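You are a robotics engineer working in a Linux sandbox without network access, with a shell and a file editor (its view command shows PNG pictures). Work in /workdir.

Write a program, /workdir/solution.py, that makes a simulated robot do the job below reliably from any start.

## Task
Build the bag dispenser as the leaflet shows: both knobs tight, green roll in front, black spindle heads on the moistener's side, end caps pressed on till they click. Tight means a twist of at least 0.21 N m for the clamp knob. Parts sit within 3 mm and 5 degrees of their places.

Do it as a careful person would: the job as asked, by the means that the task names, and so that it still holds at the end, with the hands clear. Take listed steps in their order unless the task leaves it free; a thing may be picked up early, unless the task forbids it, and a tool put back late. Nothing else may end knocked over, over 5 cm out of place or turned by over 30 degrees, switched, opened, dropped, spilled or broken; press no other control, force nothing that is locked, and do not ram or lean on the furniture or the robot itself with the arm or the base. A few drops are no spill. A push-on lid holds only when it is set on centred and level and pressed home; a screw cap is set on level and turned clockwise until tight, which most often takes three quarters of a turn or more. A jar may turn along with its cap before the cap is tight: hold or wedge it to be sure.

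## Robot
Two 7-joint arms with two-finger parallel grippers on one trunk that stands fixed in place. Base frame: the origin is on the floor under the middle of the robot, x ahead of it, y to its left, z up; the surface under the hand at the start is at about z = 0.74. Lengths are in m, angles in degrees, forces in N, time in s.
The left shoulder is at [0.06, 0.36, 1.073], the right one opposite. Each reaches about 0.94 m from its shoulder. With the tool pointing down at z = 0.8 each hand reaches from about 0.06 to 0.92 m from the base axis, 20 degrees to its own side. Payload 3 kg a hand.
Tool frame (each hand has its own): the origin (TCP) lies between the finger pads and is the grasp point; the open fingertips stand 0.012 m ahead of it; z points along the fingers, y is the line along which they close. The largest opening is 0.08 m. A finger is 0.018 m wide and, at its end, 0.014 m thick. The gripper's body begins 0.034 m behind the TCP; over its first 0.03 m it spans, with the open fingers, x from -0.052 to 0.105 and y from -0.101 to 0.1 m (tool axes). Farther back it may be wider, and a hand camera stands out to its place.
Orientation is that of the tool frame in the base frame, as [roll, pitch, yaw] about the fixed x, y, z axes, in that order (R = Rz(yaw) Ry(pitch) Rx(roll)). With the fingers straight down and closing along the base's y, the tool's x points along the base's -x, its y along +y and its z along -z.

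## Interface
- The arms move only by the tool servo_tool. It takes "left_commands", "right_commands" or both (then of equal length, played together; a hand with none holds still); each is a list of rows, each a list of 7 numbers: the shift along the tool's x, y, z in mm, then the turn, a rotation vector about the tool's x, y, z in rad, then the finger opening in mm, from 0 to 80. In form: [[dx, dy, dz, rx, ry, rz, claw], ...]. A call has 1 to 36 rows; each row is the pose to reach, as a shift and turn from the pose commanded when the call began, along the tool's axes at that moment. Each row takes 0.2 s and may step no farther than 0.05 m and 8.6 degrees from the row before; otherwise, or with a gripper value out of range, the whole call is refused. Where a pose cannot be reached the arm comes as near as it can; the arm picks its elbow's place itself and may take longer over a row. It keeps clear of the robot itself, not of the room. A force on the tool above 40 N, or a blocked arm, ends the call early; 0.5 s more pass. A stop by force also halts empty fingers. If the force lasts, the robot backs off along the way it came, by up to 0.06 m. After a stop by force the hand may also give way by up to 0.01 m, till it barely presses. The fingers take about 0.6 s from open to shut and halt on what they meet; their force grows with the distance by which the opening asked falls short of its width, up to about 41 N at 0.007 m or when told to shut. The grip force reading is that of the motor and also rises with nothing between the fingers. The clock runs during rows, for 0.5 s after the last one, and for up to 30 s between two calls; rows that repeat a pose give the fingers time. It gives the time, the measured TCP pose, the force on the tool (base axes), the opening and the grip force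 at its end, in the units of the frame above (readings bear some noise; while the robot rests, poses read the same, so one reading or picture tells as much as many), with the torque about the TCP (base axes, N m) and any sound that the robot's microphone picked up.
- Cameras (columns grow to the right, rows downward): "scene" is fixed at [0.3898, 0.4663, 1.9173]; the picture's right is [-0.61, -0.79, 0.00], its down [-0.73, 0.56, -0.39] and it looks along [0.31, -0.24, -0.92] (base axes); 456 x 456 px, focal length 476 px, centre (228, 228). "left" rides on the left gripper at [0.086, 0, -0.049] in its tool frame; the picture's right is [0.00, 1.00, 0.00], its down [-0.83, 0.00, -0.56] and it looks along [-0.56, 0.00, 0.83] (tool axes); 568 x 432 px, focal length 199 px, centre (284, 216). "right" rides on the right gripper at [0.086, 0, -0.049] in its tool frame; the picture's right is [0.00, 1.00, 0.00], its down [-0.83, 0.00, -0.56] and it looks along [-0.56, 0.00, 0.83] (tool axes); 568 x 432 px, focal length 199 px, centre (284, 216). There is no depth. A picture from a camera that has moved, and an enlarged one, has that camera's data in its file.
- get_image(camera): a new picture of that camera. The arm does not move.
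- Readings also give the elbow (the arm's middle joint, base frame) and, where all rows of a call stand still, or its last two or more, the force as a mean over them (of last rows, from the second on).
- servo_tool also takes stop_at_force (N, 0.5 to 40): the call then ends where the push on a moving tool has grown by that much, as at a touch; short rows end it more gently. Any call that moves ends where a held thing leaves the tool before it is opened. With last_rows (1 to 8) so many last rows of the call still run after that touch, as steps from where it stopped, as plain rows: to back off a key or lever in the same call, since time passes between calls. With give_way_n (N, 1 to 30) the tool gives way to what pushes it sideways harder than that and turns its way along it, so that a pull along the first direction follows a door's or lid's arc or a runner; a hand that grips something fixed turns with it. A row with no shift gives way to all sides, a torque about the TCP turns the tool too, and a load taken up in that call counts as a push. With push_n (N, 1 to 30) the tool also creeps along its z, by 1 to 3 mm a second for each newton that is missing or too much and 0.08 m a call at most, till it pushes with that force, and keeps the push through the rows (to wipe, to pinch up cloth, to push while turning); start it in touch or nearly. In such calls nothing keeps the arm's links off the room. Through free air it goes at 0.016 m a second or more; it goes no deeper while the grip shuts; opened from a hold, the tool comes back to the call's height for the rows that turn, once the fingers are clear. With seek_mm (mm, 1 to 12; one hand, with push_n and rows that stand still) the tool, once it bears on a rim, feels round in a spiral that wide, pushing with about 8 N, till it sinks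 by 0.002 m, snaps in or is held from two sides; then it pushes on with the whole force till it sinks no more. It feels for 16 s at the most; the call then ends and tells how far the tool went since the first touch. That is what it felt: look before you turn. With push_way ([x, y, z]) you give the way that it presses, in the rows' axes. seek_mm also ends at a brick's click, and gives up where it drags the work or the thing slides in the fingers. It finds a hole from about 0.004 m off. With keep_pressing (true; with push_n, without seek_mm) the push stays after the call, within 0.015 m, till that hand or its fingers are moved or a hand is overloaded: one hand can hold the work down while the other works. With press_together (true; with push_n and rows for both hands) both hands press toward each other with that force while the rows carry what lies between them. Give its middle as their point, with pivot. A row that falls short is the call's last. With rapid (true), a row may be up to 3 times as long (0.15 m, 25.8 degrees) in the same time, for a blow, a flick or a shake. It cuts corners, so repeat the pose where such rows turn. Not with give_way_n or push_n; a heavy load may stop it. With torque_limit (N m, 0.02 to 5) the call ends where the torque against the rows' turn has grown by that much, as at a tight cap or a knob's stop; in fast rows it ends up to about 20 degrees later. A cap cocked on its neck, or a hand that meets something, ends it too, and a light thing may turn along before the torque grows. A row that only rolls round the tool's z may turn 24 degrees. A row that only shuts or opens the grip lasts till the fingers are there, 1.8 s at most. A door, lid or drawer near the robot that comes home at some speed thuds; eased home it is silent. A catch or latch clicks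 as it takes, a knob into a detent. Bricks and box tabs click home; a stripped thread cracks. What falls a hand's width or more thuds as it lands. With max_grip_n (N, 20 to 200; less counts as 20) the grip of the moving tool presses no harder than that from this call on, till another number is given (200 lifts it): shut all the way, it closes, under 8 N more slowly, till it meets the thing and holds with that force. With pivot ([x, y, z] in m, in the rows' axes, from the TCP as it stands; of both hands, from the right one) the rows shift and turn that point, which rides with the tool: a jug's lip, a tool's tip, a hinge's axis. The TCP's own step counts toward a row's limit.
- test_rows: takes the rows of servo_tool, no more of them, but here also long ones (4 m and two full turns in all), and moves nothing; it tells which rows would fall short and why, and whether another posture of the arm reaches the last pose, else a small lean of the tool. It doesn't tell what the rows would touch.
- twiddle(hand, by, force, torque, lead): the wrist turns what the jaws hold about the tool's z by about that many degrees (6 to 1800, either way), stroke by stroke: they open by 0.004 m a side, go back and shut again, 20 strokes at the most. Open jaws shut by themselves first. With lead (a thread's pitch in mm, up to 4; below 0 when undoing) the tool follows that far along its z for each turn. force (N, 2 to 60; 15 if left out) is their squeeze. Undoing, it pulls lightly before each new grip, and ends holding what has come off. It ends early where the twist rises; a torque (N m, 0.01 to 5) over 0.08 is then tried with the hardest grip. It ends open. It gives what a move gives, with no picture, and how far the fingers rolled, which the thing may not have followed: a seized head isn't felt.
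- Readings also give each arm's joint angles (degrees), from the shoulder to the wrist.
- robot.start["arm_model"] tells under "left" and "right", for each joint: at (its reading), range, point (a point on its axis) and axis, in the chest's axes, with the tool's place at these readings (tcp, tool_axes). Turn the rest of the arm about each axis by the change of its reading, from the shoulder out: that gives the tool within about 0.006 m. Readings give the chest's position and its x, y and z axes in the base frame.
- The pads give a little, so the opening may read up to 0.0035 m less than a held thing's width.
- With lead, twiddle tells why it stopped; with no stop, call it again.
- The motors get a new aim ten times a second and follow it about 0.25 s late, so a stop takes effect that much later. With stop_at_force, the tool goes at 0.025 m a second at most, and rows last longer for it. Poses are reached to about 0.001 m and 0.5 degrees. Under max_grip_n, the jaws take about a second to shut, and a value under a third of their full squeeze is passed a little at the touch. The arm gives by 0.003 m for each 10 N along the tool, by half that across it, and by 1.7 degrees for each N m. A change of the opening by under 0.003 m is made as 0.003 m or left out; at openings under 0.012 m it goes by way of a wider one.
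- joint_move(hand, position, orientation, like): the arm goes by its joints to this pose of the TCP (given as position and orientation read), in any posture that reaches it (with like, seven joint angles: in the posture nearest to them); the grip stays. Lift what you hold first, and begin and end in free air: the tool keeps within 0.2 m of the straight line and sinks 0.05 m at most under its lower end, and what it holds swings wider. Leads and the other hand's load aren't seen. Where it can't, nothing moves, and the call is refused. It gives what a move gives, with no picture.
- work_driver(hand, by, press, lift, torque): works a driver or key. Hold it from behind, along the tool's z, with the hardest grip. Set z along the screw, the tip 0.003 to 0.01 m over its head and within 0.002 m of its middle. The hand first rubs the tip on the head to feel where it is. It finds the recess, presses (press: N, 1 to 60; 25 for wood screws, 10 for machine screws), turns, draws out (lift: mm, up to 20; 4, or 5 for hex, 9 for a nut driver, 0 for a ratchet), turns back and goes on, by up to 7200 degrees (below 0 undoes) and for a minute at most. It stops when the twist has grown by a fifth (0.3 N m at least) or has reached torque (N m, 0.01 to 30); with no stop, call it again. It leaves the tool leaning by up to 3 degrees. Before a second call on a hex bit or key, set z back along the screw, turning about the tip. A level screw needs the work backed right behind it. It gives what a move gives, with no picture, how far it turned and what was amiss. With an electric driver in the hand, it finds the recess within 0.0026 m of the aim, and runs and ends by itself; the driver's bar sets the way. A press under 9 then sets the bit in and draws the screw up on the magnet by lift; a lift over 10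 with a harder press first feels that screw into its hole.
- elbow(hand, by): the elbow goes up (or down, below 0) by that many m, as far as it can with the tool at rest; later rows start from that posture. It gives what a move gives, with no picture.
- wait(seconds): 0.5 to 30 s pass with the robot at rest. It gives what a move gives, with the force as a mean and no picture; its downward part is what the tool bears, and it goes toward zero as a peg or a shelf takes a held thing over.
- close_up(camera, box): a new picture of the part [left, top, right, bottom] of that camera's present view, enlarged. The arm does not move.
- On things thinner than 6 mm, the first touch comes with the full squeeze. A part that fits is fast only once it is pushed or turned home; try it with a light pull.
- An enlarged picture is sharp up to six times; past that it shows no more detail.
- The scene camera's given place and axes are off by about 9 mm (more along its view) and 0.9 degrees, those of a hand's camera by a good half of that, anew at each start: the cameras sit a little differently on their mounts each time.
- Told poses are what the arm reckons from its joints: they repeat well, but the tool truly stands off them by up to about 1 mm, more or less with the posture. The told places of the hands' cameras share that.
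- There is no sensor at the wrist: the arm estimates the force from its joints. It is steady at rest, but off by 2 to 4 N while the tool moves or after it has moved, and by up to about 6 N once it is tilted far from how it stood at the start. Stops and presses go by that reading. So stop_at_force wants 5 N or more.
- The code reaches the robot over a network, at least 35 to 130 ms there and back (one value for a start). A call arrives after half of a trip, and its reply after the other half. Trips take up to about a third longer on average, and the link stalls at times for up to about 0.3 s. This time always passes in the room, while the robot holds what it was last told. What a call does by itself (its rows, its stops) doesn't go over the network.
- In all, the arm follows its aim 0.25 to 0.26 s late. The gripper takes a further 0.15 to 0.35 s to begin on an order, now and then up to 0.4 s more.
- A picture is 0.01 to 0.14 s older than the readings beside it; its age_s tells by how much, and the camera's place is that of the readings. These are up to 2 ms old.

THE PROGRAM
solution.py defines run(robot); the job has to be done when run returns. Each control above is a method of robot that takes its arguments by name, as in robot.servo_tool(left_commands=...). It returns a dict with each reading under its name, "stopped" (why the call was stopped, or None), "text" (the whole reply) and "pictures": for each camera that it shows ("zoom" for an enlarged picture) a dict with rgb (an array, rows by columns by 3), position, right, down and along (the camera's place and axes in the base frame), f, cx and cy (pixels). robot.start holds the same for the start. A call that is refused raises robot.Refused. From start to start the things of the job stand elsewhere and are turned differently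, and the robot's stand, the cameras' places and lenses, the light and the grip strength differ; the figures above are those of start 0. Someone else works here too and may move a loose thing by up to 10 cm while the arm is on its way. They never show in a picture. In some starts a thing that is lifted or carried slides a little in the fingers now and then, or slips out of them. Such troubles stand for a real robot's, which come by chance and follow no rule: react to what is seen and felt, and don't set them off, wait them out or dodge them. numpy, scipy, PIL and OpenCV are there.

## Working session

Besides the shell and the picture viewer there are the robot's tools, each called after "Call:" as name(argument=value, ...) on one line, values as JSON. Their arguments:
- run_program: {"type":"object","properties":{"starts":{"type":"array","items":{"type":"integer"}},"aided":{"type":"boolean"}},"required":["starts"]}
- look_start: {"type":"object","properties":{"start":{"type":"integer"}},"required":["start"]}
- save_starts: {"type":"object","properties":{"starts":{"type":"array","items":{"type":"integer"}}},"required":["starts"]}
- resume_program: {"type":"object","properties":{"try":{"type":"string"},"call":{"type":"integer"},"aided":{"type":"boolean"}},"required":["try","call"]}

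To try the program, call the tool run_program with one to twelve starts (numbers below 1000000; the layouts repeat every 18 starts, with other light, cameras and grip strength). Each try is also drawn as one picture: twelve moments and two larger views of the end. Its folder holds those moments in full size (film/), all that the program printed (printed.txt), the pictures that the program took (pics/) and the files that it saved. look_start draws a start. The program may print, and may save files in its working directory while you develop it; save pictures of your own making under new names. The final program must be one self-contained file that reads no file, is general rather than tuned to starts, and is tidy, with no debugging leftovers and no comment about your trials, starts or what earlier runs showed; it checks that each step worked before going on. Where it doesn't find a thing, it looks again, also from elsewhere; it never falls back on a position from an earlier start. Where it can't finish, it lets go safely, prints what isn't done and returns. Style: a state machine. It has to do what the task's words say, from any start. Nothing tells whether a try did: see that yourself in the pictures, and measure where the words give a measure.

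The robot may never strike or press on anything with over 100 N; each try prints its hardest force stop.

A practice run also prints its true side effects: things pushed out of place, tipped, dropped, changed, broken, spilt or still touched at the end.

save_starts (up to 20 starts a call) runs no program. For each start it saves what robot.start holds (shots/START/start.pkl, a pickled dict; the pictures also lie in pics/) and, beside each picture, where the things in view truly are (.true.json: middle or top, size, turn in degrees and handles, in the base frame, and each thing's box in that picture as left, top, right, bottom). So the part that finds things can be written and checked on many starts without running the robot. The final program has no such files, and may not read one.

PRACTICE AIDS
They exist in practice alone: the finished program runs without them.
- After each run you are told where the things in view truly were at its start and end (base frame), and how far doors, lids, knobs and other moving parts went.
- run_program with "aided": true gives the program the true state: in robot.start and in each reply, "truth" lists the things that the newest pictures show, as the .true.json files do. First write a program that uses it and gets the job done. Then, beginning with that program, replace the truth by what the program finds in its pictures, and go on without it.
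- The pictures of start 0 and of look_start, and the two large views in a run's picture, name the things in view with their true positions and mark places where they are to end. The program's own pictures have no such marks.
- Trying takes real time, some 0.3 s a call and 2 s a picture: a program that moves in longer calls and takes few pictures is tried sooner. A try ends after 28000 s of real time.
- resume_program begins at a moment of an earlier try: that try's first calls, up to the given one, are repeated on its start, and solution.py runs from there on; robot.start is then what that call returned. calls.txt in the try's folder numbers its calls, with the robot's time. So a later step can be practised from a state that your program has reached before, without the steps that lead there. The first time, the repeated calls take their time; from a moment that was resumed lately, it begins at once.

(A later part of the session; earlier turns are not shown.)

```bash
cd /workdir && cat src/f_handling.py
```

```text
# ---------------------------------------------------------------- picking and placing

Grip = collections.namedtuple("Grip", "pose width spare cost")
Plan = collections.namedtuple("Plan", "arm grip pick place")
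HOVER = 0.065


def grips(points, closing, width, spare, tilts=(0, 12, -12, 25, -25, 40, -40), way=-Z, back=0.0):
    """Grips on points of a drawing, the first point being the best, with the camera on either side."""
    found = []
    for (rank, point), sign, tilt in itertools.product(enumerate(points), (1, -1), tilts):
        fingers = rot(closing, tilt) @ way
        axes = np.column_stack([np.cross(sign * closing, fingers), sign * closing, fingers])
        found.append(Grip(frame((point - back * fingers) * MM, axes), width * MM, spare * MM, 0.4 * rank))
    return found


def edge_grips(height):
    """Grips across a plate that lies flat, near one end and with the camera beyond that end."""
    return [grip for way, x in itertools.product((Y, -Y), (52, -52))
            for grip in grips([(x, 0, height / 2)], Z, height, min(12, 80 - height), (0, 15, -15), way, 9.8) if grip.pose[0, 0] * x > 0]


def wide_or_narrow(options, spare, cost):
    """Adds the same grips with less room to spare between the open fingers."""
    return options + [grip._replace(spare=spare * MM, cost=grip.cost + cost) for grip in options]


ANY_TILT = range(-180, 180, 15)
ROLL_GRIPS = wide_or_narrow(grips([(0, 0, 5), (-20, 0, 5), (20, 0, 5)], Y, 51.6, 14, (0, 12, -12)), 6, 0.2)
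GRIPS = {
    CHEEK: grips([(0, y, 75) for y in (0, 20, -20, 40, -40, 55, -55)], X, 5, 28),
    KNOB: grips([(0, 0, 30)], Y, 29.5, 16),
    SPINDLE: grips([(-13, 0, 6)], Y, 23.5, 14),
    RED_ROLL: ROLL_GRIPS,
    GREEN_ROLL: ROLL_GRIPS,
    CAP: grips([(-2, 0, 5)], Y, 22.4, 16) + [grip._replace(cost=1) for grip in grips([(0, 0, 5)], X, 20, 14)],
    NOTICE: wide_or_narrow(grips([(0, 0, 65), (30, 0, 65), (-30, 0, 65)], Y, 5, 40), 20, 1.5),
    TONGUE: wide_or_narrow(grips([(0, 0, 27.5), (30, 0, 30), (-30, 0, 30)], Y, 4.6, 28), 16, 1.5),
    MOISTENER: grips([(0, 0, 23)], Y, 40, 14),
}
RESCUE_GRIPS = {
    CHEEK: (grips([(60, y, 2.5) for y in (0, 22, -22)], Z, 5, 22, way=-X) + grips([(-8, y, 2.5) for y in (0, 22, -22)], Z, 5, 16, way=X, back=7)
            + grips([(0, y, 80) for y in (68, -68, 79, -79)], X, 5, 28, (0, 25, -25, 40, -40, 55, -55))),
    KNOB: grips([(0, 0, 24)], Y, 29.5, 14, ANY_TILT, back=6) + grips([(0, 0, 5)], Y, 17.8, 18, (120, 135, 150, -120, -135, -150), back=6),
    SPINDLE: grips([(-11, 0, 0)], Y, 23.5, 14, ANY_TILT, back=6) + grips([(x, 0, 0) for x in (25, 45, 65)], Y, 12, 14, back=7),
    RED_ROLL: grips([(35, 0, 0)], Y, 51.6, 14, ANY_TILT, back=5) + grips([(-35, 0, 0)], Y, 51.6, 14, ANY_TILT, back=5),
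    CAP: grips([(3, 0, 0)], Y, 22.4, 14, ANY_TILT, back=7) + grips([(-3, 0, 0)], Y, 22.4, 14, ANY_TILT, back=7),
    NOTICE: edge_grips(75),
    TONGUE: edge_grips(32),
    MOISTENER: grips([(0, 0, 16)], Y, 40, 14, ANY_TILT, back=6),
}
RESCUE_GRIPS[GREEN_ROLL] = RESCUE_GRIPS[RED_ROLL]
ROUND_ABOUT = {KNOB: Z, MOISTENER: Z, SPINDLE: X, CAP: X, RED_ROLL: X, GREEN_ROLL: X}
REVERSIBLE = (RED_ROLL, GREEN_ROLL, TONGUE)
THIN, SWINGS = 0.006, (10, -10, 20, -20, 30, -30, 38, -38)


def alike(kind, pose):
    """The poses in which a part looks and works the same."""
    axis, turns = ROUND_ABOUT.get(kind), [np.eye(3)]
    if axis is not None:
        across = np.cross(pose[2, :3], axis)
        level = np.degrees(np.arctan2(np.cross(Y, across) @ axis, across[1])) if np.linalg.norm(across) > 0.3 else 0.0
        turns = [rot(axis, level + angle) for angle in range(0, 360, 15)]
    if kind in REVERSIBLE:
        turns += [turn @ rot(Z, 180) for turn in turns]
    return [pose @ frame(axes=turn) for turn in turns]


def upright(part):
    return max(pose[2, 2] for pose in alike(part.kind, part.pose)) > 0.9


def anyhow(tool):
    return True


class Handler(World):
    """Takes parts up, carries them and puts them down."""

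    def ranked(self, arm, tools, extras=itertools.repeat(0.0)):
        """The tool poses that are in reach, cheapest first."""
        found = []
        for tool, extra in zip(tools, extras):
            if tool[2, 2] < -0.48:
                strain = arm.strain(tool)
                if strain < 1:
                    found.append((extra + np.linalg.norm(lean_of(tool)) / 35 + strain + abs(arm.turn_of(tool) - arm.middle_turn(tool)) / 500, tool))
        return sorted(found, key=lambda option: option[0])

    def first_clear(self, arm, options, opening, skip=(), least=1.5 * MM):
        """The cheapest option that the hand can come down to."""
        best = np.inf, None
        for cost, tool in options:
            if cost >= best[0]:
                break
            room = min(self.room(arm, tool @ drawn(0, 0, -back), opening, skip) for back in (0, 15, 35))
            cost += 60 * max(0.0, 0.005 - room)
            if room > least and cost < best[0] and arm.strain(tool @ drawn(0, 0, -HOVER / MM)) < 1:
                best = cost, tool
        return best

    def picks(self, arm, part, grip):
        """The tool poses for a grip. A thin wall that stands free swings into fingers that come at it aslant, as far as the table lets it."""
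        tools = [pose @ grip.pose for pose in alike(part.kind, part.pose)]
        costs = [0.0] * len(tools)
        if grip.width < THIN and part not in self.block.riders:
            for tool, swing in itertools.product(tuple(tools), SWINGS):
                swung = frame(tool[:3, 3], rot(unit(np.cross(tool[:3, 1], Z)), swing) @ tool[:3, :3])
                sunk = max(0.0, -part.shape.height(swung @ inv(grip.pose)))
                if sunk < 0.012:
                    tools.append(swung)
                    costs.append(abs(swing) / 40 + 20 * sunk)
        return self.ranked(arm, tools, costs)

    def yielding(self, part):
        """A roll next to a roll makes way for a finger that comes down between them."""
        rolls = self.loose(RED_ROLL) + self.loose(GREEN_ROLL)
        return [roll for roll in rolls if roll is not part] if part in rolls else []

    def choose(self, part, target, arms=None, options=None, needs=anyhow):
        """The best hand and grip with which a part can be taken from where it is and put at a target.

        A grip that has been tried again and again since the last part went on is given up for another.
        """
        drafts = []
        for arm, grip in itertools.product(arms or self.arms, options or GRIPS[part.kind]):
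            picks = self.picks(arm, part, grip)
            places = picks and self.ranked(arm, filter(needs, [pose @ grip.pose for pose in alike(part.kind, target)]))
            if places:
                cost = grip.cost + 0.5 * max(0, self.tried[arm, id(grip)] - 1)
                drafts.append((cost + picks[0][0] + places[0][0], cost, arm, grip, picks, places))
        best, yielding = (np.inf, None), self.yielding(part)
        for bound, own_cost, arm, grip, picks, places in sorted(drafts, key=lambda draft: draft[0]):
            if bound < best[0]:
                cost_there, place = self.first_clear(arm, places, grip.width + 0.004, [part], 0.5 * MM)
                if cost_there == np.inf:
                    continue
                cost_here, pick = self.first_clear(arm, picks, grip.width + grip.spare)
                if pick is None and yielding and grip.spare < 0.01:
                    picks = [(cost + 2, tool) for cost, tool in picks if self.room(arm, tool, 0.0, [part]) > 2 * MM]
                    cost_here, pick = self.first_clear(arm, picks, grip.width + grip.spare, yielding)
                if own_cost + cost_here + cost_there < best[0]:
                    best = own_cost + cost_here + cost_there, Plan(arm, grip, pick, place)
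        return best[1]

    def take(self, part, planner):
        """Takes up a part as a planner wants it, after a last look from above; gives the plan, if there is one."""
        for _ in range(3):
            plan, before = planner(), part.pose
            if not plan:
                return None
            log('take', part.kind.name, plan.arm.name, P(plan.pick), P(plan.place))  # DEV
            self.visit(plan.arm, plan.pick @ drawn(0, 0, -HOVER / MM), (plan.grip.width + plan.grip.spare) / MM)
            if not self.measure(plan.arm, part):
                break
            distance, angle = gap(before, part.pose)
            if distance < 0.008 and angle < 10:
                self.tried[plan.arm, id(plan.grip)] += 1
                self.grasp(part, plan.arm, plan.grip, part.pose @ inv(before) @ plan.pick)
                held_at = apply(inv(part.pose), plan.arm.pose[:3, 3])
                sunk = max(0.0, -part.shape.height(part.pose))
                plan.arm.move(shifted(plan.arm.pose, (0.035 + sunk) * Z), step=0.01)
                self.check_load(plan.arm, ROUGH[1:] + FINE[2:])
                plan.arm.true_up(0.6 * apply(inv(plan.arm.pose) @ part.pose, held_at)[1] * (part.support > 0.4))
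                return plan
        raise Lost(part)

    def grasp(self, part, arm, grip, tool):
        near = tool @ drawn(0, 0, -35)
        if arm.play(arm.between(arm.pose, near, 0.005) + arm.between(near, tool, 0.005), stop_at_force=15)["stopped"]:
            raise Lost(part)
        arm.settle(tool, 0.6 * MM)
        arm.set_claw(0)
        if not -0.005 < arm.opening - grip.width < 0.003:
            raise Lost(part)
        for carrier in self.things:
            carrier.riders = [rider for rider in carrier.riders if rider is not part]
        if part.holder:
            part.holder.let_go()
        arm.load, part.holder, arm.width = part, arm, arm.opening
        part.fast = False
        if grip.width < THIN:
            part.pose = arm.pose @ inv(grip.pose)

    def check_load(self, arm, spreads=ROUGH[3:] + FINE[2:]):
        """Measures how a part sits in the fingers."""
        if not self.measure(arm, arm.load, spreads):
            raise Lost(arm.load)

    def release(self, arm, spare=0.005):
        """Opens a little and draws the hand back."""
        arm.set_claw((arm.opening + 2 * MM + spare) / MM)
        arm.let_go()
        back = arm.pose @ drawn(0, 0, -HOVER / MM)
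        arm.play(arm.between(arm.pose, back, 0.015))
        if gap(arm.pose, back)[0] > HOVER / 2:
            raise Trouble(f"the {arm.name} hand cannot draw back")

    def tool_for(self, arm, target, like):
        """The tool pose nearest to a given one that puts the load at a target."""
        tool = min((pose @ inv(arm.load.pose) @ arm.pose for pose in alike(arm.load.kind, target)), key=lambda tool: gap(tool, like)[1])
        if gap(tool, like)[1] > 20 or self.room(arm, tool, arm.opening, [arm.load, arm.other.load]) < -3.5 * MM:
            raise Trouble(f"the {arm.load.kind.name} sits awry in the fingers")
        return tool

    def free_spots(self, part, pose, keep_off=(), margin=FAR):
        """Places on the table for a part, nearest first, away from all else and from the base's way."""
        here = pose[:2, 3]
        places = [np.array([x, y]) for x in np.arange(self.top.front + 0.05, 0.9, 0.025) for y in np.arange(-0.4, 0.56, 0.025)]
        for place in sorted(places, key=lambda place: np.linalg.norm(place - here)):
            spot = shifted(pose, np.r_[place - here, 0])
            if (apply(spot, part.shape.cloud)[:, 0].min() > self.top.front + 0.025 and self.distance(part.shape, spot, [part]) >= margin
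                    and all(clearance(part.shape, spot, *taken) >= margin for taken in keep_off)):
                yield spot

    def put_down(self, arm, spot, like, clear=0.005):
        """Sets the load down; from a height of clear on, it goes by touch."""
        part = arm.load
        self.visit(arm, shifted(self.tool_for(arm, spot, like), (clear + 0.02) * Z))
        self.measure(arm, part)
        above = shifted(self.tool_for(arm, spot, like), clear * Z)
        arm.move(above, step=0.01)
        arm.settle(above)
        arm.feel(-(clear + 1 * MM) * Z, 7)
        self.release(arm, 0.012)
        part.pose = spot
        self.settle(part, 0.02, 30)
        return self.measure(arm, part) or self.measure(arm, part, WIDE)

    def unload(self, arm):
        """Empties a hand: a plate goes back into its slot if it can, anything else onto a free spot of the table."""
        part = arm.load
        poses = sorted((part.lying(rest) for rest, _ in part.kind.rests[:1] + part.kind.falls[:2]), key=lambda pose: gap(pose, part.pose)[1])
        poses.append(shifted(part.pose, -part.shape.height(part.pose) * Z))
        slots = [self.block.pose @ SLOTS[part.kind]] if part.kind in SLOTS else []
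        for spot in itertools.chain(slots, *(self.free_spots(part, pose) for pose in poses)):
            tools = self.ranked(arm, [pose @ inv(part.pose) @ arm.pose for pose in alike(part.kind, spot)])
            _, tool = self.first_clear(arm, tools, arm.opening + 0.014, [part])
            if tool is not None:
                self.put_down(arm, spot, tool, 0.005 if spot[2, 3] < TABLE + 0.004 or not slots else 0.015)
                return
        raise Trouble(f"there is no place to put the {part.kind.name} down")

    def shift_to(self, part, spots):
        """Carries a part to the first of some spots that a hand can bring it to."""
        options = GRIPS[part.kind] if upright(part) else []
        if not self.lifts(part, options):
            options = options + [plan.grip for plan in self.rescues(part)]
        for spot in spots if options else ():
            plan = self.take(part, lambda: self.choose(part, spot, options=options))
            if plan:
                if not self.put_down(plan.arm, spot, plan.place):
                    raise Lost(part)
                return
        raise Trouble(f"there is no place to which a hand can bring the {part.kind.name}")

    def spots_for(self, part, poses, planner):
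        """Free spots, near some poses, from which a planner would know how to go on with a part."""
        spots = itertools.chain(*zip(*(itertools.islice(self.free_spots(part, pose), 0, 240, 3 + len(poses)) for pose in poses)))
        for spot in spots:
            lies, part.pose = part.pose, spot
            plan, part.pose = planner(), lies
            if plan:
                yield spot

    def relay(self, part, target, planner):
        """Puts a part down, turned like its target or as it is, where a planner can go on with it."""
        poses = [flat(*place[:2], heading(pose[:3, 0])) @ part.kind.rests[0][0]
                 for pose in (target, part.pose) for place in (target[:3, 3], (target[:3, 3] + part.middle) / 2)]
        self.shift_to(part, self.spots_for(part, poses, planner))

    def stand_up(self, part, target):
        """Turns a fallen round part the right way up. One that is upside down or hemmed in is first laid elsewhere.

        A cap that stands on end is let go a little aslant, since no hand can lean far enough to lay it flat.
        """
        def righted():
            usual = flat(*part.middle[:2], heading(target[:3, 0])) @ part.kind.rests[0][0]
            return [usual @ frame(2.5 * MM * Z, rot(Y, tilt)) for tilt in (20, -20)] if part.kind is CAP else [usual]

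        def planner():
            return any(self.choose(part, pose, options=RESCUE_GRIPS[part.kind]) for pose in righted())

        near = itertools.islice(self.spots_for(part, righted(), lambda: True), 20)
        laid = [part.lying(rest, turn) for rest, turns in part.kind.falls[:2] for turn in turns[::2]]
        self.shift_to(part, itertools.chain(near, self.spots_for(part, laid, planner)))

    def set_aside(self, part, keep_off):
        """Moves a part out of the base's way; on a crowded table it is turned, or put closer to other things."""
        poses = [part.turned(rot(Z, angle) @ part.pose[:3, :3]) for angle in (0, 45, -45, 90)]
        spots = [self.free_spots(part, pose, keep_off, margin) for margin in (FAR, FAR / 2) for pose in poses]
        self.shift_to(part, itertools.chain(*(itertools.islice(some, 0, 40, 2) for some in spots)))

    def rescues(self, part):
        return self.lifts(part, RESCUE_GRIPS[part.kind])

    def lifts(self, part, options):
        """The ways in which a part can be lifted at all with some grips, the best first."""
        found = []
        for arm, grip in itertools.product(self.arms, options):
            cost, pick = self.first_clear(arm, self.picks(arm, part, grip), grip.width + grip.spare)
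            if pick is not None:
                found.append((grip.cost + cost, Plan(arm, grip, pick, pick)))
        return [plan for _, plan in sorted(found, key=lambda option: option[0])]

    def meeting(self, giver, change, opening):
        """A pose for a laden hand at which the other, offset from it by a change, can take over; each leans to its own side."""
        down, across = unit(Z + change[:3, 2]), unit(Z - change[:3, 2])
        axes = np.column_stack([-Z, -giver.side * Y, -giver.side * X]) @ np.array([down, across, np.cross(down, across)])
        for height, y, x in itertools.product((0.11, 0.17, 0.24), (-0.15, 0.2, 0.03), (0.68, 0.6)):
            mine = frame((x, y, TABLE + height) - axes @ change[:3, 3] / 2, axes)
            if (len(self.ranked(giver, [mine, mine @ drawn(0, 0, -65)]) + self.ranked(giver.other, [mine @ change, mine @ change @ drawn(0, 0, -130)])) == 4
                    and min(self.room_laden(giver, mine), self.room(giver.other, mine @ change, opening, [giver.load])) > 0.015):
                return mine
        return None

    def pass_on(self, giver, target):
        """Passes the load in mid-air to the other hand, in a grip in which it can go to a target; gives the plan."""
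        taker, part, options = giver.other, giver.load, []
        for grip in GRIPS[part.kind]:
            places = self.ranked(taker, [pose @ grip.pose for pose in alike(part.kind, target)])
            cost, place = self.first_clear(taker, places, grip.width + 0.004, [part], 0.5 * MM)
            options += [(grip.cost + cost, grip, inv(giver.pose) @ part.pose @ drawn(0, 0, 0, turn) @ grip.pose, place)
                        for turn in ((0, 180) if part.kind in SLOTS else (0,))]
        for cost, grip, change, place in sorted(options, key=lambda option: option[0]):
            opening = grip.width + grip.spare
            if cost == np.inf or any(clearance(giver.hand(), np.eye(4), taker.hand(opening), change @ drawn(0, 0, -back)) < FAR for back in (0, 30)):
                continue
            mine = self.meeting(giver, change, opening)
            if mine is not None:
                log('pass', part.kind.name, giver.name, P(mine), P(mine @ change))  # DEV
                on_part = inv(part.pose) @ giver.pose @ change
                self.park(taker)
                self.travel(giver, mine)
                self.check_load(giver)
                self.travel(taker, part.pose @ on_part @ drawn(0, 0, -130), opening / MM)
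                self.grasp(part, taker, grip, part.pose @ on_part)
                self.release(giver, 0.01)
                self.park(giver)
                self.check_load(taker, ROUGH[1:] + FINE[2:])
                return Plan(taker, grip, None, place)
        raise Trouble(f"the {part.kind.name} cannot be passed from hand to hand")

    def drag_clear(self, part):
        """Presses shut fingers on a fallen plate that cannot be gripped, and draws it to where it can be."""
        flat_down = min((part.lying(frame(2.5 * MM * Z, rot(X, angle))) for angle in (90, -90)), key=lambda pose: gap(pose, part.pose)[1])
        for spot in self.spots_for(part, [flat_down], lambda: self.rescues(part)):
            way = (apply(spot, part.shape.middle) - part.middle) * (1, 1, 0)
            for arm in sorted(self.arms, key=lambda arm: np.linalg.norm(part.middle - arm.shoulder)):
                tools = [posture(part.middle + 0.024 * Z, turn, lean * np.cross(unit((part.middle - arm.shoulder) * (1, 1, 0)), Z))
                         for turn, lean in itertools.product(CLOCK, (0, 15, 30))]
                tools = [tool for tool in tools if all(self.room(arm, shifted(tool, k * way / 3), 0.0, [part]) > 0.012 for k in (1, 2, 3))]
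                _, tool = self.first_clear(arm, self.ranked(arm, tools), 0.0, [part], 0.012)
                if tool is not None and arm.strain(shifted(tool, way)) < 1:
                    log('drag', part.kind.name, P(tool), way)  # DEV
                    self.visit(arm, shifted(tool, 0.03 * Z), 0)
                    arm.feel(-0.045 * Z, 7)
                    arm.play(arm.between(arm.pose, shifted(arm.pose, way), 0.005), push_n=9, push_way=(-arm.pose[2, :3]).tolist())
                    arm.move(shifted(arm.pose, 0.05 * Z), step=0.01)
                    part.pose = spot
                    if not self.measure(arm, part, WIDE):
                        raise Lost(part)
                    return
        raise Trouble(f"the {part.kind.name} lies where no hand can get it")

    def bring(self, part, target, planner):
        """Works a part that no hand can take straight to a target nearer to it; gives a plan once it is in the right hand."""
        if upright(part):
            return self.relay(part, target, planner)
        if part.kind in ROUND_ABOUT:
            return self.stand_up(part, target)
        plan = self.take(part, lambda: next(iter(self.rescues(part)), None))
        return self.pass_on(plan.arm, target) if plan else self.drag_clear(part)
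```

```bash
cd /workdir && cat src/h_build.py src/i_job.py
```

```text
# ---------------------------------------------------------------- putting the parts together

PITCH, SWING, TIGHT, ASTRIDE = 1.25, 15.0, 0.21, 16.2
GIVE, FINGER_PLAY = 0.3 * MM, 5.0


class Assembler(Hauler):
    block_home = None

    def sight(self, arm, spot, radius=0.05, part=None):
        """Measures a part or the load against the base, in a whole picture and a close one of a spot on the base."""
        self.base.move_to(flat(*self.base.pose[:2, 3], heading(self.base.pose[:3, 0])))
        views = [arm.look(), arm.look(apply(self.base.pose, np.array(spot) * MM), radius)]
        parts = [self.base] + [other for other in (part or arm.load,) if other]
        before = [part.pose for part in parts]
        fit(parts, views, self.things, ROUGH[2:] + FINE[2:], ASTRAY if part else AS_SEEN)
        log('   sight', *[f'{p.kind.name} {p.support:.2f} {D(inv(b) @ p.pose)}' for p, b in zip(parts, before)])  # DEV
        for part in parts:
            if part.support < LIKELY:
                raise Lost(part)

    def line_up(self, arm, place, like, offset, spot, radius=0.05):
        """Brings the load to an offset from its place on the base; gives the tool pose at the place itself."""
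        for _ in range(3):
            self.sight(arm, spot, radius)
            tool = self.tool_for(arm, self.base.pose @ place, like)
            goal = shifted(tool, self.base.pose[:3, :3] @ offset)
            distance = gap(arm.pose, goal)[0]
            arm.move(goal, step=0.008)
            arm.settle(goal)
            if distance < 1.5 * MM:
                break
        return tool

    def sink(self, arm, tool, force):
        """Lowers the load by touch; gives by how much it stays above its place."""
        arm.feel((tool[2, 3] - arm.pose[2, 3] - 3 * MM) * Z, force)
        log('   short', (inv(self.base.pose)[:3, :3] @ (arm.pose[:3, 3] - tool[:3, 3])) / MM)  # DEV
        return arm.pose[2, 3] - tool[2, 3]

    def drop_in(self, arm, tool):
        """Lowers a part onto its pins or into its ring, and feels round for them if it stays up; tells whether it is in."""
        if self.sink(arm, tool, 8) > 1.4 * MM:
            arm.play([arm.pose] * 4, push_n=10, seek_mm=3, push_way=(-arm.pose[2, :3]).tolist())
        return arm.pose[2, 3] - tool[2, 3] < 2.6 * MM

    def work_in(self, arm, tool):
        """Sways one end of a plate after the other into its notch and lowers it; tells whether it is in.

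        Where it comes to rest on the notches' floors, its laps have missed the walls, and it is tried a little to either side.
        """
        origin = frame((tool @ inv(arm.pose) @ arm.load.pose)[:3, 3], self.base.pose[:3, :3])

        def at(one_end, other_end):
            (aside, height), (yaw, pitch) = np.add(one_end, other_end) / 2, np.degrees(np.subtract(one_end, other_end) / (2 * WALL))
            return origin @ frame(np.array([0, aside, height]) * MM, rot(Z, yaw) @ rot(Y, -pitch)) @ inv(origin) @ tool

        rim = WALL_TOP - NOTCH_FLOOR
        swaying = [(3 * math.sin(k * math.pi / 4), rim + height) for k, height in enumerate(np.linspace(2, -3, 33))]
        waiting, caught = (0, rim + 4), (0, rim - 4)
        lowering = [at((0, rim + height), (0, rim + height)) for height in (9, 7, 5, 4)]
        if arm.play(lowering + [at(end, waiting) for end in swaying] + [at(caught, end) for end in swaying], stop_at_force=14)["stopped"]:
            return False
        for along in (0, 3, -3):
            arm.move(shifted(at(caught, caught), along * MM * self.base.pose[:3, 0]))
            short = self.sink(arm, tool, 16) / MM
            if not LAP - 3 < short < LAP + 4:
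                break
        return short <= LAP - 3

    def seat(self, arm, place, like, entry, spot):
        """Lowers the load into its place on the base, where it begins to engage at a height of entry.

        A part does not slide upward in the fingers, so the tool's place is taken to be hardly lower than planned.
        """
        lower = self.work_in if arm.load.kind in SLOTS else self.drop_in
        self.visit(arm, shifted(self.tool_for(arm, self.base.pose @ place, like), (entry + 0.018) * Z))
        for _ in range(3):
            tool = self.line_up(arm, place, like, (entry + 3 * MM) * Z, spot)
            tool = shifted(tool, max(0.0, like[2, 3] - 1 * MM - tool[2, 3]) * Z)
            if lower(arm, tool):
                return
            arm.move(shifted(tool, (entry + 0.006) * Z), step=0.005)
        raise Trouble(f"the {arm.load.kind.name} does not go into its place")

    def leave(self, arm, place, spot):
        """Lets go of a seated part and looks whether it has stayed in its place."""
        part = arm.load
        self.release(arm)
        part.pose = self.base.pose @ place
        self.sight(arm, spot, part=part)
        log('   left', part.kind.name, self.offset(part, place) / MM)  # DEV
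        if np.linalg.norm(self.offset(part, place)) > 4 * MM:
            raise Trouble(f"the {part.kind.name} has not stayed in its place")
        self.mount(part, place)
        return part

    def fetch(self, kind, place, **wishes):
        """Takes up a loose part of a kind so that it can go to a place on the base. One that has fallen comes first."""
        target = self.base.pose @ place
        parts = sorted(self.loose(kind), key=lambda part: gap(part.pose, target)[0])
        fallen = [part for part in parts if not upright(part) or clearance(part.shape, part.pose, self.base.shape, self.base.pose) < 3 * MM]
        parts = fallen[:1] or parts
        planners = [functools.partial(self.choose, part, target, **wishes) for part in parts]
        for _ in range(5):
            for part, planner in zip(parts, planners):
                plan = upright(part) and self.take(part, planner)
                if plan:
                    return part, plan
            plan = self.bring(parts[0], target, planners[0])
            if plan:
                return parts[0], plan
        raise Trouble(f"no hand can bring a {kind.name} to its place")

    def outward(self, side, lean=-90.0, aside=-1.0):
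        """A test of whether a tool has its camera toward one end of the base, and leans and stands that way."""
        away, middle = side * self.base.pose[:3, 0], self.base.pose[:3, 3]
        return lambda tool: (unit(tool[:2, 0]) @ away[:2] > 0.9 and abs(tool[2, 1]) < 0.1
                             and -tool[:3, 2] @ away >= math.sin(math.radians(lean)) and (tool[:3, 3] - middle) @ away > aside)

    def hand_for(self, side):
        return self.right if side > 0 else self.left

    def fit_cheek(self, side):
        place, spot = cheek_place(side), (side * 100, 0, 20)
        _, plan = self.fetch(CHEEK, place)
        self.seat(plan.arm, place, plan.place, 0.02, spot)
        self.leave(plan.arm, place, spot)

    def start_knob(self, side):
        arm, place = self.hand_for(side), knob_place(side) @ drawn(0, 0, THREAD)
        _, plan = self.fetch(KNOB, place, arms=[arm], needs=self.outward(side))
        self.seat(arm, place, plan.place, 0.008, (side * STUD, 0, 25))
        return self.leave(arm, place, (side * STUD, 0, 25))

    def turn_cheek(self, side):
        """Turns a cheek clockwise against its pins, between wide open fingers.

        The plates fit only on cheeks that are parallel, and this is the way that tightening a knob drags them.
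        """
        def astride(turn, rise=0.0):
            return self.base.pose @ posture(np.array([side * WALL, 0, BASE_TOP + WALL_TOP + rise]) * MM, 90 + 90 * side + ASTRIDE + turn)

        arm = self.hand_for(side)
        self.visit(arm, astride(6, 25), 80)
        self.sight(arm, (side * PIN, 0, 20))
        arm.move(astride(6), astride(2), step=0.008)
        arm.play([astride(turn) for turn in np.linspace(1.5, -3, 16)], torque_limit=0.3)
        log('   turned', D(inv(astride(0)) @ arm.pose))  # DEV
        arm.move(astride(6), astride(6, 25), step=0.008)
        self.fitted(CHEEK, cheek_place(side)).pose = self.base.pose @ cheek_place(side, SKEW)

    def over_knob(self, side):
        """The tool on a knob. It leans outward a little, so that the gripper's body clears the top of the cheek."""
        return self.stud_tool(self.base.pose, side, 90 + 90 * side, 50) @ frame(axes=rot(Y, -4))

    def wind(self, arm, home):
        """Five short strokes, since the cheek leaves the hand no room for long ones; gives the last one's twist."""
        stroke = [(-SWING, 37), (-SWING, 0), (0, 0), (SWING, 0), (SWING, 0), (SWING, 37), (0, 37)]
        arm.move(home)
        rows = [[0, 0, 0, 0, 0, math.radians(turn), claw] for turn, claw in (5 * stroke)[:-2]]
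        stopped = arm.call("servo_tool", **{arm.name + "_commands": rows})["stopped"]
        gripped, width = arm.torque[2], arm.opening
        arm.set_claw(37)
        if stopped or width < 0.024:
            raise Trouble("a knob cannot be turned")
        return gripped - arm.torque[2]

    def inspect(self, arm, part, place, spot, radius=0.04):
        """Measures by how much a mounted part is off its place, along the axes of the base."""
        self.base.riders.remove(part)
        try:
            self.sight(arm, spot, radius, part)
        finally:
            self.base.riders.append(part)
        return self.offset(part, place)

    def tighten(self, knob, side):
        """Winds a knob down until it is on its seat and holds against the twist, or sinks no more."""
        arm, place, spot = self.hand_for(side), knob_place(side), (side * STUD, 0, 30)
        self.visit(arm, shifted(self.over_knob(side), 0.03 * Z), 42)
        heights, twists = [self.inspect(arm, knob, place, spot)[2] / MM], []
        while len(twists) < 26:
            for _ in range(int(np.clip(heights[-1] / PITCH * 2.4, 1, 3))):
                twists.append(self.wind(arm, self.over_knob(side)))
            heights.append(self.inspect(arm, knob, place, spot)[2] / MM)
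            log('   wound', np.array(heights), np.array(twists))  # DEV
            holds = len(twists) > 2 and np.median(twists[-3:]) > TIGHT
            stalled = len(heights) > 4 and heights[-5] - heights[-1] < 0.6
            if heights[-1] < 0.8 and (holds or stalled):
                knob.pose = self.base.pose @ place
                return arm.move(self.over_knob(side), shifted(self.over_knob(side), 0.06 * Z), step=0.015)
        raise Trouble("a knob does not come tight")

    def hold_roll(self, kind, y):
        arm, place = self.left, drawn(0, y, AXIS + 1)
        _, plan = self.fetch(kind, place, arms=[arm], needs=self.outward(-1, 10, 0.015))
        self.visit(arm, shifted(self.tool_for(arm, self.base.pose @ place, plan.place), 0.075 * Z))
        tool = self.line_up(arm, place, plan.place, 0.066 * Z, (-WALL, y, 80))
        arm.move(tool, step=0.01)
        arm.settle(tool, 0.5 * MM)

    def thread(self, place, like):
        """Pushes the spindle in the right hand through both cheeks.

        Its tip is measured beside the hole, where the plain cheek lies behind it.
        """
        arm, along, y = self.right, self.base.pose[:3, 0], place[1, 3] / MM
        beside = np.array([0.153, math.copysign(0.016, y), 0])
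        self.visit(arm, shifted(self.tool_for(arm, self.base.pose @ place, like), self.base.pose[:3, :3] @ (beside + 0.01 * X)))
        for _ in range(3):
            tool = self.line_up(arm, place, like, beside, (WALL, 1.2 * y, AXIS), 0.035)
            ready = shifted(tool, 0.152 * along)
            arm.move(ready, step=0.008)
            arm.settle(ready)
            for force in (7, 9, 11):
                if not arm.feel(tool[:3, 3] + 0.005 * along - arm.pose[:3, 3], force, 4.5 * MM)["stopped"]:
                    if self.measure(arm, arm.load) and self.offset(arm.load, place)[0] < 0.012:
                        return arm.feel(-(self.offset(arm.load, place)[0] + 2 * MM) * along, 7)
                    arm.call("elbow", hand=arm.other.name, by=-0.05)  # the other arm may be in the way
                    break
            arm.move(shifted(ready, 0.005 * along), step=0.008)
        raise Trouble("a spindle does not go through")

    def hang_roll(self, kind, y):
        """The left hand holds a roll between the cheeks while the right hand pushes a spindle through it."""
        self.hold_roll(kind, y)
        roll = self.left.load
        spindle, plan = self.fetch(SPINDLE, spindle_place(y), arms=[self.right], needs=self.outward(1, 10))
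        self.thread(spindle_place(y), plan.place)
        self.mount(spindle, spindle_place(y))
        self.mount(roll, roll_place(y))
        self.release(self.right)
        self.release(self.left)

    def centre_roll(self, roll, y):
        """Slides a roll along its spindle to the middle between the cheeks; the camera looks straight down on its end."""
        arm = self.left
        over = lambda x, z: self.base.pose @ posture(np.array([x, y, z]) * MM, 0)
        for _ in range(4):
            self.visit(arm, over(35, AXIS + 70), 60)
            miss = self.inspect(arm, roll, roll_place(y), (-40, y, AXIS + 20), 0.045)[0] / MM
            if abs(miss) < 1.2:
                return
            arm.move(over(miss, AXIS + 60), over(miss, AXIS + 6), step=0.01)
            arm.set_claw(0)
            arm.move(over(0, AXIS + 7), step=0.002)
            arm.set_claw(60)
            roll.pose = self.base.pose @ roll_place(y)
            arm.move(over(0, AXIS + 70), step=0.015)
        raise Trouble(f"the {roll.kind.name} does not stay in the middle")

    def back_up(self, side, y, end):
        """Brings a hand's shut fingers up against one end of a spindle."""
        arm = self.hand_for(side)
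        behind = lambda rise: self.base.pose @ posture(np.array([side * (end + 15), y, AXIS + 2 + rise]) * MM, 90 + 90 * side)
        arm.set_claw(0)
        self.travel(arm, behind(30))
        self.sight(arm, (side * WALL, y, AXIS))
        arm.move(behind(0), step=0.01)
        arm.feel(-side * 0.009 * self.base.pose[:3, 0], 6)

    def set_cap(self, y):
        """Slips a cap over the tip of a spindle, while the right hand keeps the spindle from backing out.

        It stops short of the catch, since a cap that is let go under pressure can spring off.
        """
        arm, place, along = self.left, cap_place(y), self.base.pose[:3, 0]
        cap, plan = self.fetch(CAP, place, arms=[arm], needs=self.outward(-1))
        self.travel(arm, shifted(self.tool_for(arm, self.base.pose @ place, plan.place), -0.03 * along))
        self.back_up(1, y, HEAD_END)
        for force in (8, 12, 16):
            self.line_up(arm, place, plan.place, -0.019 * X, (-75, y, AXIS), 0.035)
            arm.feel((0.019 - 1.8 * MM) * along, force)
            log('   cap', self.offset(cap, place) / MM)  # DEV
            if self.offset(cap, place)[0] > -4.5 * MM:
                return self.leave(arm, place @ drawn(-CAP_SNAP - 1, 0, 0), (-75, y, AXIS))
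            arm.move(shifted(arm.pose, -0.018 * along), step=0.005)
        raise Trouble("a cap does not go over its spindle")

    def squeeze(self):
        """Both hands press toward each other, harder and harder, until a cap is heard to snap home."""
        for force in (8, 14, 19, 23, 26, 29, 32, 34, 36, 38, 40, 44, 50):
            shifts = [GIVE * (arm.force + arm.side * force * self.base.pose[:3, 0]) for arm in self.arms]
            reply = self.left.call("servo_tool", **{arm.name + "_commands": arm.rows([shifted(arm.pose, shift)] * 3, arm.pose)
                                                    for arm, shift in zip(self.arms, shifts)})
            log('   squeeze', force, self.left.force, self.right.force, (inv(self.base.pose) @ self.left.pose)[:3, 3] / MM, (inv(self.base.pose) @ self.right.pose)[:3, 3] / MM)  # DEV
            snapped = any(sound in str(reply.get("heard")) for sound in ("snap", "click"))
            if snapped or reply["stopped"]:
                break
        for _ in range(2):
            shifts = [GIVE * arm.force - arm.side * 2 * MM * self.base.pose[:3, 0] for arm in self.arms]
            self.left.call("servo_tool", **{arm.name + "_commands": arm.rows([shifted(arm.pose, shift)] * 3, arm.pose)
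                                            for arm, shift in zip(self.arms, shifts)})
        return snapped

    def press_cap(self, cap, y):
        """Presses a cap home between the shut fingers of both hands."""
        if gap(self.right.pose, self.base.pose @ spindle_place(y))[0] > 0.035:
            self.back_up(1, y, HEAD_END)
        self.back_up(-1, y, CAP_END + CAP_SNAP)
        snapped = self.squeeze()
        for arm in self.arms:
            arm.move(shifted(arm.pose, 0.04 * Z), step=0.015)
        miss = self.inspect(self.left, cap, cap_place(y), (-75, y, AXIS))[0] / MM
        log('   cap', snapped, miss)  # DEV
        if not snapped and miss < -CAP_SNAP:
            raise Trouble("a cap does not click home")

    def slide_block(self, y, z, by):
        """Sets open fingers side by side at a place on the plate block and moves them across its length.

        They rise a little as they go, so that their friction cannot wedge the block against the table.
        """
        block = self.block

        def tool(lean, ahead=0.0, rise=0.0):
            return block.pose @ posture(np.array([0, y + ahead, z + rise]) * MM, 90, (lean, 0, 0))

        options = [(max(arm.strain(tool(lean)), arm.strain(tool(lean, by))) + lean / 400, arm, lean)
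                   for arm in self.arms for lean in (14, 20, 26, 32, 38) if self.room(arm, tool(lean), 0.08) > 1 * MM]
        if not options:
            raise Trouble("no hand can get at the plate block")
        _, arm, lean = min(options, key=lambda option: option[0])
        self.visit(arm, tool(lean) @ drawn(0, 0, -HOVER / MM), 80)
        if not self.measure(arm, block, ROUGH):
            raise Lost(block)
        self.block_home = block.pose if self.block_home is None else self.block_home
        way = math.copysign(1, by)
        start, under_way, end = tool(lean), tool(lean, 15 * way, 3), tool(lean, by, 5)
        log('slide', by, lean, P(start))  # DEV
        arm.move(start, step=0.01)
        arm.play(arm.between(start, under_way, 0.005) + arm.between(under_way, end, 0.005), stop_at_force=25)
        by = (inv(block.pose) @ arm.pose)[1, 3] / MM - y
        eased = tool(lean, by - 4 * way, 5)
        arm.move(eased, eased @ drawn(0, 0, -HOVER / MM), step=0.012)
        block.move_to(block.pose @ drawn(0, by - FINGER_PLAY * way, 0))
        if not self.measure(arm, block, WIDE):
            raise Lost(block)

    def draw_near(self, plate, place):
        """Hooks behind the tongue bar and draws the block nearer, if a plate in it is out of easy reach."""
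        block, stands = self.block, self.block.pose
        for way in range(0, 160 if plate in block.riders else 0, 10):
            block.move_to(stands @ drawn(0, -way, 0))
            plan = self.choose(plate, self.base.pose @ place)
            block.move_to(stands)
            if plan and plan.arm.strain(plan.pick) < (0.6 if way else 0.85):
                if way:
                    self.slide_block(-9, 38, -way - FINGER_PLAY)
                return

    def push_back(self):
        """Pushes the block back to where it stood before it was drawn near."""
        for _ in range(3):
            way = 0 if self.block_home is None else (inv(self.block.pose) @ self.block_home)[1, 3] / MM
            if way < 15:
                return
            self.slide_block(-68, 19, way + FINGER_PLAY)
        raise Trouble("the plate block does not go back to its place")

    def fit_plate(self, kind, side):
        _, plan = self.fetch(kind, plate_place(side))
        spot = math.copysign(WALL, plan.place[:3, 0] @ self.base.pose[:3, 0]), side * NOTCH, 90
        self.seat(plan.arm, plate_place(side), plan.place, 0.028, spot)
        self.leave(plan.arm, plate_place(side), spot)

    def fit_moistener(self):
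        _, plan = self.fetch(MOISTENER, MOISTENER_PLACE)
        self.seat(plan.arm, MOISTENER_PLACE, plan.place, 0.007, (*RING, 14))
        self.leave(plan.arm, MOISTENER_PLACE, (*RING, 14))


# ---------------------------------------------------------------- the job

class State(enum.Enum):
    SURVEY = "find all the parts"
    BASE = "turn the base toward the robot"
    CHEEKS = "set the cheeks on the base"
    KNOBS = "screw both knobs tight"
    ROLLS = "hang the rolls on their spindles"
    CAPS = "press the end caps on"
    PLATES = "set the notice plate and the tongue bar in their notches"
    MOISTENER = "put the moistener in its ring"
    INSPECT = "check the finished dispenser"
    RECOVER = "clear the hands"
    GIVE_UP = "stop safely"
    END = "end"


STEPS = list(State)[1:list(State).index(State.INSPECT) + 1]
PATIENCE, MOST_HAULS = 8, 30
SHARPNESS = (1, 1, 0.5)  # from above, heights are measured less well than places


class Job(Assembler):
    """The state machine. Each state skips what is already done, so after any trouble the job begins again at SURVEY."""

    def __init__(self, robot):
        super().__init__(robot)
        self.setbacks = collections.Counter()
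        self.step, self.hauls = STEPS[0], 0

    def run(self):
        state = State.SURVEY
        while state is not State.END:
            self.step = state if state in STEPS else self.step
            log('STATE', state.name)  # DEV
            try:
                state = getattr(self, "on_" + state.name.lower())()
            except Exception as trouble:
                print(f"While trying to {state.value}: {trouble}.")
                if not isinstance(trouble, Trouble): import traceback; log('CRASH', traceback.format_exc())  # DEV
                log('TROUBLE', state.name, trouble)  # DEV
                stage = state, len(self.base.riders) if self.base else 0
                self.setbacks[stage] += 1
                state = State.RECOVER if self.setbacks[stage] < PATIENCE else State.GIVE_UP
            if self.base: snap(self, state.name)  # DEV

    def on_survey(self):
        failures = sum(count for (state, _), count in self.setbacks.items() if state is State.SURVEY)
        views = self.tour(0.04 * (0, 1, -1)[failures % 3])
        missing = self.retake_stock(views) if self.base else self.take_stock(views)
        report(self)  # DEV
        if missing:
            raise Trouble("not found: " + ", ".join(kind.name for kind in missing))
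        return State.BASE

    def on_base(self):
        if self.base.riders or self.square_base():
            return State.CHEEKS
        self.hauls += 1
        return State.BASE if self.hauls < MOST_HAULS else State.GIVE_UP

    def on_cheeks(self):
        for side in (1, -1):
            if not self.fitted(CHEEK, cheek_place(side)):
                self.fit_cheek(side)
        return State.KNOBS

    def on_knobs(self):
        for side in (1, -1):
            knob = self.fitted(KNOB, knob_place(side)) or self.start_knob(side)
            if not knob.fast:
                self.turn_cheek(side)
                self.tighten(knob, side)
                knob.fast = True
        return State.ROLLS

    def on_rolls(self):
        for kind, y in ROLLS:
            if not self.fitted(kind, roll_place(y)):
                self.hang_roll(kind, y)
        return State.CAPS

    def on_caps(self):
        for _, y in ROLLS:
            cap = self.fitted(CAP, cap_place(y)) or self.set_cap(y)
            if not cap.fast:
                self.press_cap(cap, y)
                cap.fast = True
        if not self.fitted(NOTICE, plate_place(1)):
            for kind, y in ROLLS:
                self.centre_roll(self.fitted(kind, roll_place(y)), y)
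        return State.PLATES

    def on_plates(self):
        for kind, side in PLATES:
            if not self.fitted(kind, plate_place(side)):
                self.draw_near(self.all_of(kind)[0], plate_place(side))
                self.fit_plate(kind, side)
        self.push_back()
        return State.MOISTENER

    def on_moistener(self):
        if not self.fitted(MOISTENER, MOISTENER_PLACE):
            self.fit_moistener()
        return State.INSPECT

    def on_inspect(self):
        """Looks at the dispenser from both ends and measures every part against the base."""
        views = []
        for side in (1, -1):
            arm = self.hand_for(side)
            self.visit(arm, self.base.pose @ posture(np.array([side * 90, 0, 190]) * MM, 90 + 90 * side), 80)
            views.append(arm.look())
            self.park(arm)
        fit([self.base], views, self.things, ROUGH[2:] + FINE[2:], AS_SEEN)
        for kind, place in PLACES:
            part = self.fitted(kind, place)
            fit([part], views, self.things, ROUGH[2:] + FINE[2:], ASTRAY)
            miss = np.linalg.norm(self.offset(part, place) * SHARPNESS)
            log('   final', part.kind.name, round(part.support, 2), self.offset(part, place) / MM)  # DEV
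            part.pose = self.base.pose @ place
            if part.support < LIKELY or miss > 3 * MM:
                raise Lost(part)
        print("The dispenser is built.")
        return State.END

    def empty_first(self):
        return sorted(self.arms, key=lambda arm: arm.load is not None)

    def clear(self, arm):
        if arm.load:
            self.unload(arm)
        elif arm.pose[2, 3] < TABLE + 0.16:
            self.release(arm)
        self.park(arm)

    def set_down_anyhow(self, arm):
        """Lowers a load for which no place was found onto whatever is under it, and lets go."""
        if arm.load:
            arm.feel((TABLE - arm.pose[2, 3]) * Z, 7)
            self.release(arm)
            self.park(arm)

    def on_recover(self):
        for arm in self.empty_first():
            self.clear(arm)
        return State.SURVEY

    def on_give_up(self):
        print("Not done: " + "; ".join(step.value for step in STEPS[STEPS.index(self.step):]) + ".")
        for arm, way in itertools.product(self.empty_first(), (self.clear, self.set_down_anyhow)):
            try:
                way(arm)
            except Exception as trouble:
                print(f"While trying to clear the {arm.name} hand: {trouble}.")
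        return State.END


def run(robot):
    Job(robot).run()
```

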